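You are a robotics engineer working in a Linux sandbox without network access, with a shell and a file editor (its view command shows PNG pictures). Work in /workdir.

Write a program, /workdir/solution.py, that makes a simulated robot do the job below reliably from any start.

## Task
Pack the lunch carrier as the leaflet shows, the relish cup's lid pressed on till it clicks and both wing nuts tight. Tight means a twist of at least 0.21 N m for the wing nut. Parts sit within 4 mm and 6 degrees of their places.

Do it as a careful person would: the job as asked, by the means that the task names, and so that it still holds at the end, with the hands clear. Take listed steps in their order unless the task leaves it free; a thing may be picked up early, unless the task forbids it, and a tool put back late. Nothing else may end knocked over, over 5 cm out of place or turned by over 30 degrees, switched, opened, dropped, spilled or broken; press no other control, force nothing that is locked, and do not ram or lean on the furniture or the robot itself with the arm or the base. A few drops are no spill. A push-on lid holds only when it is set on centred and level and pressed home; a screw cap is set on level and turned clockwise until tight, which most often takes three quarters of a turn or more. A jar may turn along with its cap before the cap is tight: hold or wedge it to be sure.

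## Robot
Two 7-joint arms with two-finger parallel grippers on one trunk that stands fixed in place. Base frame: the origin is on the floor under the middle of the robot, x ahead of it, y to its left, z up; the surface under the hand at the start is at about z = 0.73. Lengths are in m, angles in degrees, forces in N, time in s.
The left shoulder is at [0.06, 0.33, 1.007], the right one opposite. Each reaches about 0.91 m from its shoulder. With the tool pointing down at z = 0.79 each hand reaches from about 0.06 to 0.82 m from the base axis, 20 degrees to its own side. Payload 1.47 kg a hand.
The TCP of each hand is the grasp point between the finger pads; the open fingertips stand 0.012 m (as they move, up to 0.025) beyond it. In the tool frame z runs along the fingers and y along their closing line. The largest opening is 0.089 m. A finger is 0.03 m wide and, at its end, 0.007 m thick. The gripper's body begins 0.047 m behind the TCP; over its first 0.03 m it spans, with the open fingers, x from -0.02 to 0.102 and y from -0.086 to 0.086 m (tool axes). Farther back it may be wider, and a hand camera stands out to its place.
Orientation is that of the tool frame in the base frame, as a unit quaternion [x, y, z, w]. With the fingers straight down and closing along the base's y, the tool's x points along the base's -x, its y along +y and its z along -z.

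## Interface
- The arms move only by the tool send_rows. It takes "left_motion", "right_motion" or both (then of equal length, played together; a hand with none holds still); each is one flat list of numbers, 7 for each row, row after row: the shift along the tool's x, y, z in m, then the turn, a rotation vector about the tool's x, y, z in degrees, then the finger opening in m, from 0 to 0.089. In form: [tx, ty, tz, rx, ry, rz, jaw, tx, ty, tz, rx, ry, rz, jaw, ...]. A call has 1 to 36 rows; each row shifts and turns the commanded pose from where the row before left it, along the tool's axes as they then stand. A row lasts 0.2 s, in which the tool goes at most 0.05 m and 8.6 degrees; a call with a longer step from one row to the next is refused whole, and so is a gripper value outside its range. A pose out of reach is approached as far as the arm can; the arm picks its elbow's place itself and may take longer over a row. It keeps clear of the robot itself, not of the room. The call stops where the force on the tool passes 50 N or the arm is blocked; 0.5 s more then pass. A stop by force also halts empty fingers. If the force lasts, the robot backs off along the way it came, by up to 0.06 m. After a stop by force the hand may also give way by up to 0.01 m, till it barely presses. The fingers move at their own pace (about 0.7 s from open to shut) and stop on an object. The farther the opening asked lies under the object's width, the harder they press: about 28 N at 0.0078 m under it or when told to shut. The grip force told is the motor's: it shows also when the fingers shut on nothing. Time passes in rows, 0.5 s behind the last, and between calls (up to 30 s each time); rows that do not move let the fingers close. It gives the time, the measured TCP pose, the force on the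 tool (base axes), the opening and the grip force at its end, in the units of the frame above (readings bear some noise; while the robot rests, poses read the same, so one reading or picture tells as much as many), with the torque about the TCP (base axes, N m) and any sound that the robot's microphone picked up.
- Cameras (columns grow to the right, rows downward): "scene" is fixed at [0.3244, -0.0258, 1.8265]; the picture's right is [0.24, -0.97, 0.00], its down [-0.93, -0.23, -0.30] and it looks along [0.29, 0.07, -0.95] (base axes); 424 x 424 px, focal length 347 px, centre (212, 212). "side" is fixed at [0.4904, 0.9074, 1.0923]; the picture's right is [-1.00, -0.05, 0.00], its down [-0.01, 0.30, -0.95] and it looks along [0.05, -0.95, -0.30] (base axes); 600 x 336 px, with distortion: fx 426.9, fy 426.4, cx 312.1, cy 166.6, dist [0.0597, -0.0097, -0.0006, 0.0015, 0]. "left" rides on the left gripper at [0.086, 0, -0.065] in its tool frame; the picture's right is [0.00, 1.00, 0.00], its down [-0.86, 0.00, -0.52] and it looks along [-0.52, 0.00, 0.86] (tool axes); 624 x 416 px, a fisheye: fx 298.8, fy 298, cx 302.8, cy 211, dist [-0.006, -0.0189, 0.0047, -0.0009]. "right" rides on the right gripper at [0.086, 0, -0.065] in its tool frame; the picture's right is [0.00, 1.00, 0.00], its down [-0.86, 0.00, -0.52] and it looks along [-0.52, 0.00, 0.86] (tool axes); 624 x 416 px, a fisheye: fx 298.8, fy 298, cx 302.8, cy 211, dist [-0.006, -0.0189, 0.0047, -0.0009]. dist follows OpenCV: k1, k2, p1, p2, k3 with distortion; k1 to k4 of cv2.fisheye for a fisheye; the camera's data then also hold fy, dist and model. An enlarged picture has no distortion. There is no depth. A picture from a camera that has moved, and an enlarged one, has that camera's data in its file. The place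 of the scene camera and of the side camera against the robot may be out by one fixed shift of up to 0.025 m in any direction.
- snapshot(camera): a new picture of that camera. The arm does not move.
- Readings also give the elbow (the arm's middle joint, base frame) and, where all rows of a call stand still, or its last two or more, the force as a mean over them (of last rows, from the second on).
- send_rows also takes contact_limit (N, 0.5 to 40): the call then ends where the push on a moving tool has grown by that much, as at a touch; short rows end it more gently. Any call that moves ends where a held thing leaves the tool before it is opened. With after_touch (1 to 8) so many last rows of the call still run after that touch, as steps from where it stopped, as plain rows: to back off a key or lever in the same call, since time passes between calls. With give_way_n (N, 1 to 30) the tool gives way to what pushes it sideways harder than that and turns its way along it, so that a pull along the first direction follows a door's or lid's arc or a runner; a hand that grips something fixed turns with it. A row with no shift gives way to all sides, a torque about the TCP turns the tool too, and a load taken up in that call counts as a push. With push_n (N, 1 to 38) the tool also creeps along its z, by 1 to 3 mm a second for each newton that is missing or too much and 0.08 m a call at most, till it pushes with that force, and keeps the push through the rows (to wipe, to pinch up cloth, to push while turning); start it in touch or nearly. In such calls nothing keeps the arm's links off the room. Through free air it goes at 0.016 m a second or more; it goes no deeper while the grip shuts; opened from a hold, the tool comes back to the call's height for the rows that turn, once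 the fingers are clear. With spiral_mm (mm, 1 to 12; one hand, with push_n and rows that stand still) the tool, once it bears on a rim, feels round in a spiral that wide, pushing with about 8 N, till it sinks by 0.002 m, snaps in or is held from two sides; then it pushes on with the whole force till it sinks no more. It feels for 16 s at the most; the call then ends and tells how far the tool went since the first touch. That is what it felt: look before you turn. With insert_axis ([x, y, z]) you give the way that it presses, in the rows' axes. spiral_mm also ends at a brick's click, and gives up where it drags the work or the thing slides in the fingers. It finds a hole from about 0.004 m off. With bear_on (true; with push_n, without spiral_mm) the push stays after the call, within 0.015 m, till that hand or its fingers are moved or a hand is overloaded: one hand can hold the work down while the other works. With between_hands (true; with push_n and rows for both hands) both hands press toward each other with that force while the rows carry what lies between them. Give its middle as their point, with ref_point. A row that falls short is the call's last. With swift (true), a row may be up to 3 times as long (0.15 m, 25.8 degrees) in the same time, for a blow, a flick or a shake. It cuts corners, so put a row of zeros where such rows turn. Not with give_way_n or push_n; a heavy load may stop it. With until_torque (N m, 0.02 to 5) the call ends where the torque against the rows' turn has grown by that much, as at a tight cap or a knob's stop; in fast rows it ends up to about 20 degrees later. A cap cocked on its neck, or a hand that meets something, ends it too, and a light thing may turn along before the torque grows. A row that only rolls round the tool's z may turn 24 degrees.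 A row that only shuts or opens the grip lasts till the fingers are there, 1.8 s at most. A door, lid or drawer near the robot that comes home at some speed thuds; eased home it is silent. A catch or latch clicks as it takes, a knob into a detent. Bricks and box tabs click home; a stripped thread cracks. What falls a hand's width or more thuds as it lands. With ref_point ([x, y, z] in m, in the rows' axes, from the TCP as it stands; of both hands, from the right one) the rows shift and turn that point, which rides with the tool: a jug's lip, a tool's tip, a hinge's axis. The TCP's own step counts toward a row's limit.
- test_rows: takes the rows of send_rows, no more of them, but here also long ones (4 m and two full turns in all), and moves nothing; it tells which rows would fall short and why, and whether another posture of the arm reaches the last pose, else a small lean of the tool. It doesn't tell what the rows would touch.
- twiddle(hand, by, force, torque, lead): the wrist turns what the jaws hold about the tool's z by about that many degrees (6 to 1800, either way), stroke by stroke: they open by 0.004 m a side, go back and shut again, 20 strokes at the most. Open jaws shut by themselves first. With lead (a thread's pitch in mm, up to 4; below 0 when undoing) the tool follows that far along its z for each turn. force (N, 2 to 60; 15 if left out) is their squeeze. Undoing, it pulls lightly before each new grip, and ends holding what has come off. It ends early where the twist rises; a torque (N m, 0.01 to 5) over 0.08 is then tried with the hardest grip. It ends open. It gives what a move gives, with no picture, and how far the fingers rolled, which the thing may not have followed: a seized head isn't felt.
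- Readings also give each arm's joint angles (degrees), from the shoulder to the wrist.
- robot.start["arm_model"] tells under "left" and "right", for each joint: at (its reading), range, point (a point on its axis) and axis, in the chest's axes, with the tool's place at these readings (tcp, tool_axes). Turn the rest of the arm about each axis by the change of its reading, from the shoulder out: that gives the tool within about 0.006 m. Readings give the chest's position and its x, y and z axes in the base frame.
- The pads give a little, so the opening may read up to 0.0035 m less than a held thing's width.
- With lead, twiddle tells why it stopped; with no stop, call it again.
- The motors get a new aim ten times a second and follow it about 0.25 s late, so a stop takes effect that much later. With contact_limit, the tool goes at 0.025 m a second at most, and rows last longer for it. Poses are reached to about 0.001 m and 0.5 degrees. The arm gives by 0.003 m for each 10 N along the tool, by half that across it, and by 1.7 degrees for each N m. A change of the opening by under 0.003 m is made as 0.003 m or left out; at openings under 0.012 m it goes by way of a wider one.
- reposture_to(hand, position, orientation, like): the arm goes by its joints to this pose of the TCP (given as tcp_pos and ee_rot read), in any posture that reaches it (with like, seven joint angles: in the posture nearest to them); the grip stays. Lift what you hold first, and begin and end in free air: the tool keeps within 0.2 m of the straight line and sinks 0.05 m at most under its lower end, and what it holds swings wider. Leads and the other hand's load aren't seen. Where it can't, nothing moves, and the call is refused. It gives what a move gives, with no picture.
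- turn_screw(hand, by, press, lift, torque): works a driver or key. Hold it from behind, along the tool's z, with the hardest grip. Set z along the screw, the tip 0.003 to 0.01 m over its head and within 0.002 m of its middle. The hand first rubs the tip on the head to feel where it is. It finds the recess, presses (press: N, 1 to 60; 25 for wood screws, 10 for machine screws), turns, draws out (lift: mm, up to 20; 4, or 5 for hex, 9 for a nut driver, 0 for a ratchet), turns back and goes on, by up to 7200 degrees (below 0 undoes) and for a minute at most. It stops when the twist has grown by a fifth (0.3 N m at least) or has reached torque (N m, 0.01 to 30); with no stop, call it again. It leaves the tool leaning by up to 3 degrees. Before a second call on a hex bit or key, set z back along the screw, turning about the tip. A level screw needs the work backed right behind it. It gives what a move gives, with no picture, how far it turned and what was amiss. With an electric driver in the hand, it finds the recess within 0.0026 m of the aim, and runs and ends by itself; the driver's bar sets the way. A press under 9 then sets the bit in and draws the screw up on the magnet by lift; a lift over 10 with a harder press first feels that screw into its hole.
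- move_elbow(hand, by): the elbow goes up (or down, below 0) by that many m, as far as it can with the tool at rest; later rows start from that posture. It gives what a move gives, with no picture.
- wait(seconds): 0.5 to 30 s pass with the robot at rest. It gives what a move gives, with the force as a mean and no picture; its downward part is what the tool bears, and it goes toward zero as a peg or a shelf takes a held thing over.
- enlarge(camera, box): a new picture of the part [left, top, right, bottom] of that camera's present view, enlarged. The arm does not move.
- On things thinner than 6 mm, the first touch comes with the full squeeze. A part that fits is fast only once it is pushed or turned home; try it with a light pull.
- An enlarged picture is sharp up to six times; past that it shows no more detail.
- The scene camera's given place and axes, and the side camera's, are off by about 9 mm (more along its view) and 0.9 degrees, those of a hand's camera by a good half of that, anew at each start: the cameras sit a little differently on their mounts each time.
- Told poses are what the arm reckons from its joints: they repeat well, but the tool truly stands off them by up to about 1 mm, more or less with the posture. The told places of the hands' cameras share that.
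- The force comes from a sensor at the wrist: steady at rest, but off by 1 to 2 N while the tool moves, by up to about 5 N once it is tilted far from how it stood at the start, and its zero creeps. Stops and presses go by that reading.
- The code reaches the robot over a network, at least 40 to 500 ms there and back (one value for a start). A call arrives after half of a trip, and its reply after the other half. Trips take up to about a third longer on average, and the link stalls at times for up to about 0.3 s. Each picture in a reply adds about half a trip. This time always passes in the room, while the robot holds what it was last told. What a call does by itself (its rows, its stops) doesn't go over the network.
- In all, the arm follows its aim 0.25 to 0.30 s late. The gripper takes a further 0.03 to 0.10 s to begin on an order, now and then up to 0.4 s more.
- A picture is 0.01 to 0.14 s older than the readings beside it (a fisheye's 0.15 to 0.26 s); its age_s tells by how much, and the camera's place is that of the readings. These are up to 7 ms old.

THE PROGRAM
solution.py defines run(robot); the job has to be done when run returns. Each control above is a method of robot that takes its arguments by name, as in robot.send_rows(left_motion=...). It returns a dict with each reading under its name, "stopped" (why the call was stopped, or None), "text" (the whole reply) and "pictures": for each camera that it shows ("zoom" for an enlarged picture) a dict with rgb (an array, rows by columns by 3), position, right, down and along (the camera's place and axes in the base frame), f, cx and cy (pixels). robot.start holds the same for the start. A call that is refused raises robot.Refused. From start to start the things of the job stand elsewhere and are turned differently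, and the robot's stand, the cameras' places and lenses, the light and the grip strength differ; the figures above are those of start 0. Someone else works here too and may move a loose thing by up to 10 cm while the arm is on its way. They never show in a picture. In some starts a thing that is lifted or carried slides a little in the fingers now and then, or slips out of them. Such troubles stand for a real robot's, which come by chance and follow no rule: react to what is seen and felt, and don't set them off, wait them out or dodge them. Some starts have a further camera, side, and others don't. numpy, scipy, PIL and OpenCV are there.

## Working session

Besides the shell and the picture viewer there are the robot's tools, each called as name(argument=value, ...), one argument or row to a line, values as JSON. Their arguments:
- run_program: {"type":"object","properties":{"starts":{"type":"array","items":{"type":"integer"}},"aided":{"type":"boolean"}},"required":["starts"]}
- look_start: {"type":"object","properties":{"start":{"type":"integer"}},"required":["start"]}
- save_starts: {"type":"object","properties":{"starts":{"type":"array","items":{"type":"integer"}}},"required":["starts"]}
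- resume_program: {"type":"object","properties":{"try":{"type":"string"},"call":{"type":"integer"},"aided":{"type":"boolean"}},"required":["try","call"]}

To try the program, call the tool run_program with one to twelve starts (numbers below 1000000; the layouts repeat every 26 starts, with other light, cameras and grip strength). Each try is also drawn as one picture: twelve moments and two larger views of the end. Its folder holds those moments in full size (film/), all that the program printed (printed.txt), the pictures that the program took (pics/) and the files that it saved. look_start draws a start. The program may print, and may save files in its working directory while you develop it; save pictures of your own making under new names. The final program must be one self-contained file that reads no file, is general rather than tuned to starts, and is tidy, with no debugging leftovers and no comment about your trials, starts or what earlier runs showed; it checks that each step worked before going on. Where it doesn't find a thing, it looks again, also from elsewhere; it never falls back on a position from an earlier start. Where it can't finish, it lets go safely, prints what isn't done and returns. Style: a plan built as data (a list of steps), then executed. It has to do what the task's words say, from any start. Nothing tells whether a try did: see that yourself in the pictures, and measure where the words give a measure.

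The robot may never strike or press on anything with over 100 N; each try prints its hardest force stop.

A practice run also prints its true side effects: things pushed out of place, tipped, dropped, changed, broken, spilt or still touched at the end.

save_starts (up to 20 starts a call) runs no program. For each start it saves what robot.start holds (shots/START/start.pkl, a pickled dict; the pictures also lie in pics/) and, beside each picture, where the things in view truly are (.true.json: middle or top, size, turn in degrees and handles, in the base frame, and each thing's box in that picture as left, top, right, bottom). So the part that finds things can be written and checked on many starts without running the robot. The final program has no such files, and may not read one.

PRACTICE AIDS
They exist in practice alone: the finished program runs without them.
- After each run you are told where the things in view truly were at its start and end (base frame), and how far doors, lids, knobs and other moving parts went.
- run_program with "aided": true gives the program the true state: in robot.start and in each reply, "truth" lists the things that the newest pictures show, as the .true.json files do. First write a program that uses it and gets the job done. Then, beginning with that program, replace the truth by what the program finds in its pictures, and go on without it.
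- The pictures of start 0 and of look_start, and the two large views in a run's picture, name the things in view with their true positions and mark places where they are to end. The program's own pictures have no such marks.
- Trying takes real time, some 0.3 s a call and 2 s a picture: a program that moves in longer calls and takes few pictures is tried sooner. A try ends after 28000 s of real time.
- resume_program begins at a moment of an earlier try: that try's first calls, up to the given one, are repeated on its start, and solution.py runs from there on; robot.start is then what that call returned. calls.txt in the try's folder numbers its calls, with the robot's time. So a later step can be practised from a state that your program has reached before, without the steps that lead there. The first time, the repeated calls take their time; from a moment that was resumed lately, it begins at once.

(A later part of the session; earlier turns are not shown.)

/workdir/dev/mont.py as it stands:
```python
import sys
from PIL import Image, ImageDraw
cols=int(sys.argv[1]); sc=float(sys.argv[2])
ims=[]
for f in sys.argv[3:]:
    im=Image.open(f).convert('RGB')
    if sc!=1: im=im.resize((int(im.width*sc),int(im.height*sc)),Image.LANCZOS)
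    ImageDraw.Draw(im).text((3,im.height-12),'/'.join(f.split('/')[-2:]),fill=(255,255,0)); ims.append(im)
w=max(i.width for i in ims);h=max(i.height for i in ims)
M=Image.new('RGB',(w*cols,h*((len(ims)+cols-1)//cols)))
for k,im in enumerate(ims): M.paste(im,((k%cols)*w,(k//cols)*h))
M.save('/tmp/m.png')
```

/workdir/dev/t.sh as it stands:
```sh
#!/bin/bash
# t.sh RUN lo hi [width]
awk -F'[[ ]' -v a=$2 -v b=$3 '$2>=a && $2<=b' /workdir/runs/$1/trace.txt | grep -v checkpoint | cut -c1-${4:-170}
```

```bash
cd /workdir && python dev/mont.py 3 0.9 runs/029_start100/v0397.jpg runs/029_start100/v040[0-4].jpg runs/029_start103/v0415.jpg runs/029_start103/v042[0-3].jpg runs/029_start104/v0396.jpg runs/029_start104/v040[0-3].jpg; for p in "100 397 404" "103 415 423" "104 396 403"; do set -- $p; awk -v a=$2 -v b=$3 '$1>=a && $1<=b' runs/029_start$1/log.txt | cut -c1-330; echo; done
```

```text
398 582.9 send_rows r rows1 {} tcp=[0.6979, -0.3489, 0.7936] ee_=[0.815, 0.579, -0.002, 0.003] for=[-0.6, -1.3, 0.4] wri=[0.19, -0.1, 0.02] ope=0.0416 gra=0.1 joi=[-11.0, 44.7, 12.8, 82.4, -11.6, 54.3, -65.8] 
399 585.2 send_rows r rows8 {'contact_limit': 5} tcp=[0.698, -0.3491, 0.7637] ee_=[0.815, 0.579, -0.002, 0.003] for=[-0.8, -0.4, 0.6] wri=[0.05, -0.11, 0.01] ope=0.0416 gra=0.0 joi=[-10.8, 47.5, 12.3, 82.7, -12.2, 51.1, -65.5] 
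400 586.9 send_rows r rows1 {} tcp=[0.7003, -0.3498, 0.7685] ee_=[0.816, 0.579, 0.002, -0.002] for=[-0.6, -0.7, 0.8] wri=[0.1, -0.1, 0.01] ope=0.0248 gra=0.5 joi=[-11.3, 47.5, 12.8, 82.0, -11.5, 51.9, -66.1] stopped in row 1 (right hand): the held thing left the tool; the commanded pose is now the measured one
401 588.5 send_rows r rows4 {} tcp=[0.7003, -0.3498, 0.7939] ee_=[0.816, 0.579, 0.002, -0.001] for=[-0.7, -1.0, 0.0] wri=[0.14, -0.11, 0.01] ope=0.0248 gra=0.0 joi=[-11.5, 45.1, 13.2, 81.7, -11.1, 54.4, -66.4] 
402 589.6 wait r rows0 {'seconds': 0.5} tcp=[0.7004, -0.3497, 0.7937] ee_=[0.816, 0.579, 0.002, -0.001] for=[-0.9, -0.8, 0.1] wri=[0.12, -0.14, 0.01] ope=0.0248 gra=0.0 joi=[-11.5, 45.1, 13.1, 81.7, -11.1, 54.4, -66.4] 

416 707.1 send_rows r rows1 {} tcp=[0.7904, -0.2579, 0.7964] ee_=[0.988, -0.14, 0.066, 0.011] for=[-0.1, 0.1, -0.6] wri=[-0.02, -0.04, 0.0] ope=0.0417 gra=0.1 joi=[17.6, 64.5, -24.0, 50.7, 20.9, 61.3, 14.9] 
417 709.6 send_rows r rows8 {'contact_limit': 5} tcp=[0.7905, -0.2577, 0.7666] ee_=[0.988, -0.139, 0.061, 0.014] for=[0.0, 0.0, -0.5] wri=[-0.02, -0.01, -0.01] ope=0.0417 gra=0.0 joi=[17.2, 67.6, -23.4, 49.6, 20.9, 59.6, 15.3] 
418 711.6 send_rows r rows1 {} tcp=[0.7913, -0.2583, 0.7694] ee_=[0.988, -0.139, 0.064, 0.015] for=[-0.2, -1.0, 3.4] wri=[0.01, 0.0, 0.0] ope=0.0245 gra=0.2 joi=[17.3, 67.3, -23.5, 49.8, 20.7, 59.5, 15.3] 
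419 713.2 send_rows r rows4 {} tcp=[0.7924, -0.2583, 0.7971] ee_=[0.988, -0.139, 0.066, 0.013] for=[0.0, 0.2, -0.4] wri=[-0.03, -0.02, -0.01] ope=0.024 gra=0.0 joi=[17.1, 65.0, -23.6, 49.4, 20.2, 61.8, 15.3] 
420 714.5 wait r rows0 {'seconds': 0.5} tcp=[0.7921, -0.259, 0.7963] ee_=[0.988, -0.14, 0.065, 0.013] for=[0.0, 0.0, -0.6] wri=[-0.02, -0.01, 0.0] ope=0.024 gra=0.0 joi=[17.1, 65.1, -23.6, 49.4, 20.3, 61.9, 15.3] 
421 716.0 wait r rows0 {'seconds': 0.5} tcp=[0.7921, -0.259, 0.7963] ee_=[0.988, -0.14, 0.065, 0.013] for=[-0.1, 0.1, -0.7] wri=[-0.02, -0.03, 0.0] ope=0.024 gra=0.1 joi=[17.1, 65.1, -23.6, 49.4, 20.3, 61.9, 15.3] 

397 701.5 send_rows r rows1 {} tcp=[0.7296, -0.3839, 0.795] ee_=[0.437, 0.9, -0.001, 0.007] for=[-0.4, 0.3, 0.0] wri=[-0.07, -0.04, 0.03] ope=0.042 gra=0.0 joi=[5.9, 51.8, -16.2, 70.5, 14.4, 59.0, -139.9] 
398 704.1 send_rows r rows8 {'contact_limit': 5} tcp=[0.7297, -0.3841, 0.7652] ee_=[0.437, 0.9, 0.0, 0.007] for=[-0.3, 0.2, 0.3] wri=[-0.04, -0.04, 0.02] ope=0.042 gra=0.0 joi=[6.6, 54.7, -17.3, 70.7, 16.5, 56.3, -141.0] 
399 705.6 send_rows r rows1 {} tcp=[0.7306, -0.385, 0.7685] ee_=[0.437, 0.899, 0.001, 0.008] for=[-1.0, -0.5, 4.5] wri=[0.05, -0.05, 0.03] ope=0.0239 gra=0.3 joi=[6.6, 54.4, -17.3, 70.7, 16.6, 56.3, -141.1] 
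400 707.4 send_rows r rows4 {} tcp=[0.73, -0.3857, 0.7964] ee_=[0.437, 0.9, -0.001, 0.011] for=[-0.3, 0.3, 0.5] wri=[-0.05, -0.04, 0.01] ope=0.0239 gra=0.1 joi=[6.7, 51.6, -17.6, 71.0, 15.5, 58.5, -140.6] 
401 708.7 wait r rows0 {'seconds': 0.5} tcp=[0.7301, -0.3858, 0.7962] ee_=[0.437, 0.9, -0.001, 0.011] for=[-0.5, 0.2, 0.1] wri=[-0.04, -0.06, 0.01] ope=0.0239 gra=0.1 joi=[6.7, 51.7, -17.6, 70.9, 15.5, 58.5, -140.6] 
```

View /tmp/m.png

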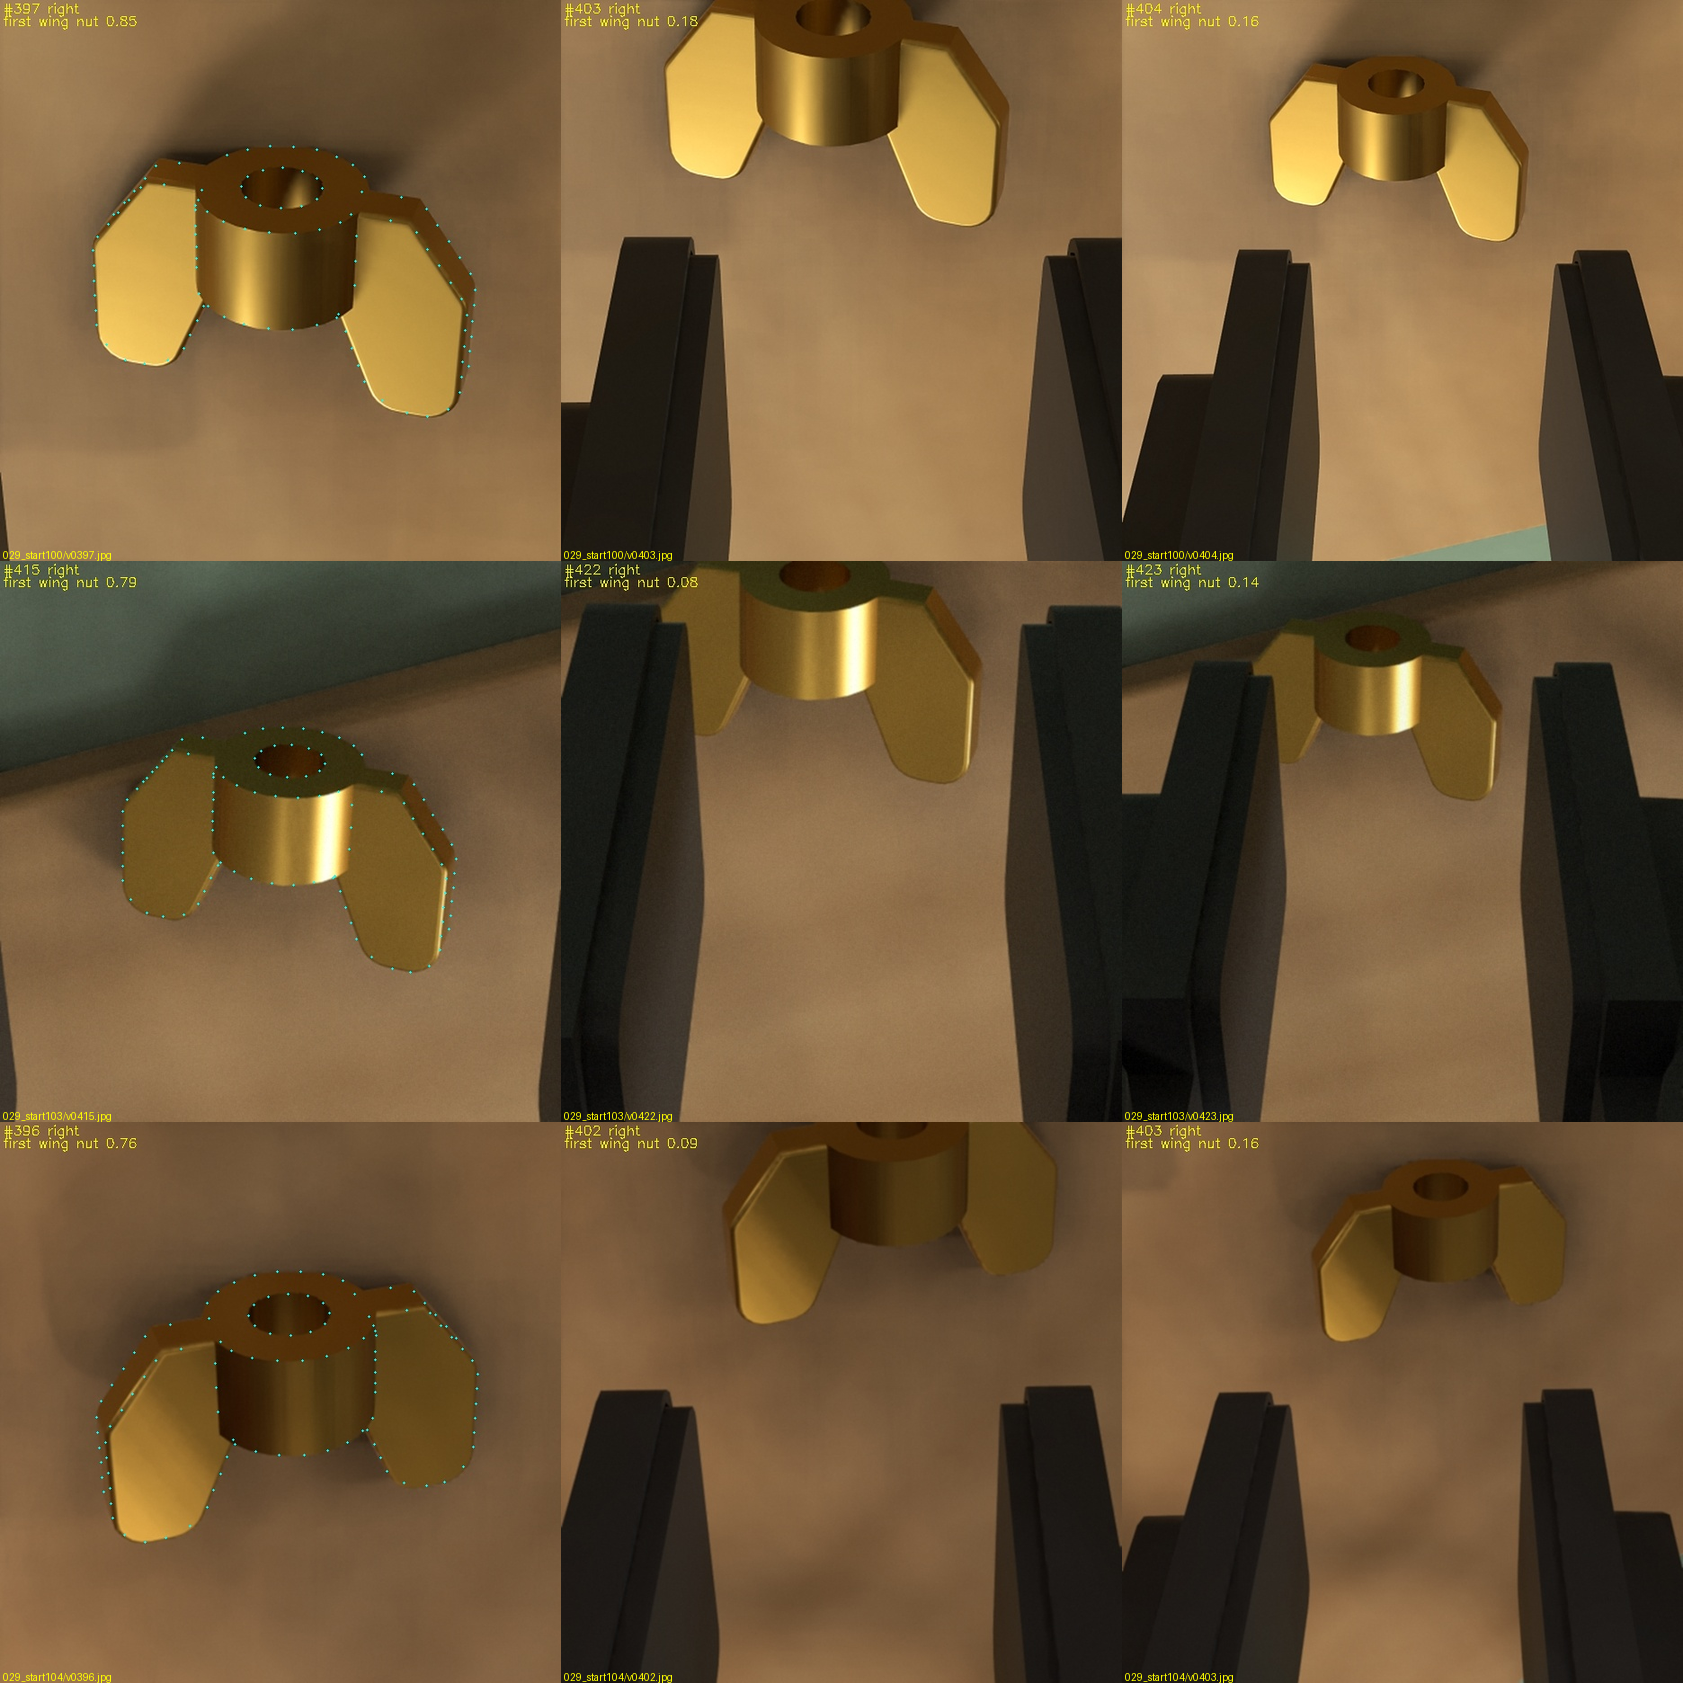

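```bash
cd /workdir && python dev/mont.py 4 0.75 runs/029_start101/v0644.jpg runs/029_start101/v0706.jpg runs/029_start101/v0766.jpg runs/029_start101/v0826.jpg runs/029_start104/v0451.jpg runs/029_start104/v0455.jpg runs/029_start105/v0684.jpg runs/029_start105/v0743.jpg runs/029_start105/v0805.jpg runs/029_start105/v0895.jpg; grep -h "rod \[" runs/029_start10?/trace.txt | awk '{print $NF}' | sort | tr '\n' ' '; dev/t.sh 029_start101 620 645; dev/t.sh 029_start101 860 900;  dev/t.sh 029_start105 660 690
```

```text
q0.39 q0.43 q0.45 q0.45 q0.46 q0.47 q0.47 q0.48 q0.49 q0.49 q0.50 q0.53 q0.54 q0.56 q0.56 q0.57 q0.57 q0.57 q0.59 q0.60 q0.62 q0.62 q0.62 q0.63 q0.64 q0.65 q0.66 q0.67 q0.68 q0.68 q0.68 q0.69 q0.69 q0.69 q0.69 q0.69 q0.70 q0.70 q0.70 q0.71 q0.71 q0.71 q0.71 q0.72 q0.72 q0.72 q0.72 q0.72 q0.72 q0.73 q0.73 q0.73 q0.73 q0.73 q0.73 q0.73 q0.74 q0.74 q0.74 q0.74 q0.74 q0.74 q0.75 q0.75 q0.75 q0.75 q0.75 q0.76 q0.76 q0.76 q0.76 q0.76 q0.77 q0.77 q0.77 q0.78 q0.78 q0.78 q0.78 q0.78 q0.78 q0.79 q0.79 q0.79 q0.79 q0.79 q0.79 q0.79 q0.80 q0.80 q0.80 q0.80 q0.81 q0.81 q0.81 q0.81 q0.82 q0.82 q0.82 q0.83 q0.83 q0.83 q0.83 q0.84 q0.84 q0.85 q0.85 q0.85 q0.86 q0.86 q0.87 q0.87 q0.88 q0.88 q0.89 q0.89 q0.89 q0.91 q0.92 [622 933s] sight second wing nut [ 762.7 -226.4  743.9] y62.2 t90.3 q0.76
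[622 933s] == second wing nut right grip [ 4.5 22.  17.2] y-90.0 t82.7 at [ 762.7 -226.4  743.9] y62.2 t90.3
[626 938s] sight second wing nut [ 763.3 -226.9  743.7] y62.5 t89.6 q0.72
[628 942s] feel True tool [ 776.6 -237.8  765.8] y149.7 t170.8 F [-0.7 -0.6  0.3]
[632 946s] hold vs plan [ 0.9  0.3 -0.6 -0.2 -3.5 -0.3] q0.80 jaw 31.8 24.5
[636 969s] feel True load [597.9  94.4 975.4] y-153.4 t0.1 F [-0.2 -0.6 -1.1]
[637 970s] feel True load [598.1  94.4 964.9] y-153.4 t0.1 F [ 0.1 -0.4 -1.4]
[639 972s] rod [624.7 124.8 929.7] was [626.6 125.4 929.8] q0.39
[640 976s] feel True load [643.3 154.8 960.4] y-153.8 t0.1 F [ 0.  -0.8 -1.2]
[641 977s] feel True load [643.3 154.8 950. ] y-153.7 t0.1 F [ 0.1 -0.9 -1.3]
[644 979s] >>> Could not set the second wing nut on the other rod: a rod is not where it was.
[644 979s] #### look over the table and find the frame
[645 987s] feel True load [ 642.5  153.9 1093. ] y-153.7 t0.4 F [ 0.  -0.7 -1.6]
[863 1454s] sight second wing nut [ 765.1 -227.2  744.2] y62.6 t90.2 q0.81
[863 1454s] == second wing nut right grip [ 4.5 22.  17.2] y90.0 t82.7 at [ 765.1 -227.2  744.2] y62.6 t90.2
[867 1459s] sight second wing nut [ 764.3 -226.8  743.2] y62.7 t89.9 q0.80
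[869 1463s] feel True tool [ 778.2 -235.8  765.6] y-29.4 t171.6 F [ 0.3 -0.1 -0.5]
[874 1468s] hold vs plan [ 0.4  0.9  1.5 -0.1 -0.9  1.4] q0.84 jaw 31.8 24.6
[879 1485s] feel True load [623.5 110.7 975.1] y-153.1 t0.2 F [ 0.8 -0.4 -1.1]
[880 1486s] feel True load [623.4 110.6 965.6] y-152.8 t0.2 F [ 0.8  0.1 -1.1]
[883 1488s] rod [624.7 125.8 930. ] was [624.4 125.7 929.8] q0.45
[884 1490s] feel True load [637.9 125.2 976.1] y-153.0 t0.3 F [ 1.  -0.2 -1.4]
[885 1491s] feel True load [639.  125.4 965.5] y-153.0 t0.3 F [ 1.1  0.  -1.2]
[888 1493s] rod [624.5 125.9 929.8] was [624.4 125.7 929.8] q0.57
[888 1493s] frame [552.2 110.6 729.9] y11.9 t0.0 miss 0.04
[891 1496s] hold vs plan [ 0.4  1.1  1.6  0.1 -0.7  1.4] q0.83 jaw 31.8 24.4
[897 1504s] lined [-0.1  0.3  0.1] asked [ 0.8  0.6 -0.3]
[898 1506s] feel False load [624.3 125.7 929.9] y-153.0 t0.0 F [ 1.  -0.3 -0.8]
[664 1137s] sight first wing nut [ 779.4 -200.2  744.5] y141.2 t89.8 q0.75
[664 1137s] == first wing nut right grip [ 6.3 20.8 14.7] y-90.0 t75.8 at [ 779.4 -200.2  744.5] y141.2 t89.8
[668 1141s] sight first wing nut [ 779.7 -200.1  744.5] y141.1 t90.3 q0.71
[670 1145s] feel True tool [ 789.3 -188.4  765.7] y-133.5 t166.4 F [-0.3  1.1 -0.3]
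[674 1150s] hold vs plan [ 0.1 -0.2 -0.2 -0.5 -0.3 -0.2] q0.78 jaw 31.8 20.8
[677 1167s] feel True load [519.6  24.1 975.8] y-136.5 t0.4 F [-0.3  1.1 -0.4]
[678 1168s] feel True load [519.8  23.9 966.2] y-136.4 t0.3 F [-0.2  1.2 -0.6]
[680 1169s] rod [549.9  53.9 930.3] was [549.2  54.2 930.4] q0.48
[681 1175s] feel True load [579.   84.2 975.8] y-136.7 t0.3 F [-0.2  1.1 -0.5]
[682 1176s] feel True load [579.4  84.1 966.1] y-136.8 t0.3 F [-0.4  1.3 -0.3]
[684 1177s] >>> Could not set the first wing nut on a rod: a rod is not where it was.
[684 1177s] #### look over the table and find the frame
[685 1185s] feel True load [ 579.4   84.3 1103.8] y-136.7 t0.3 F [-0.4  1.3 -0.9]
[688 1198s] feel False load [ 780.6 -199.3  744.3] y141.4 t90.4 F [ 0.3  1.6 -0.1]
```

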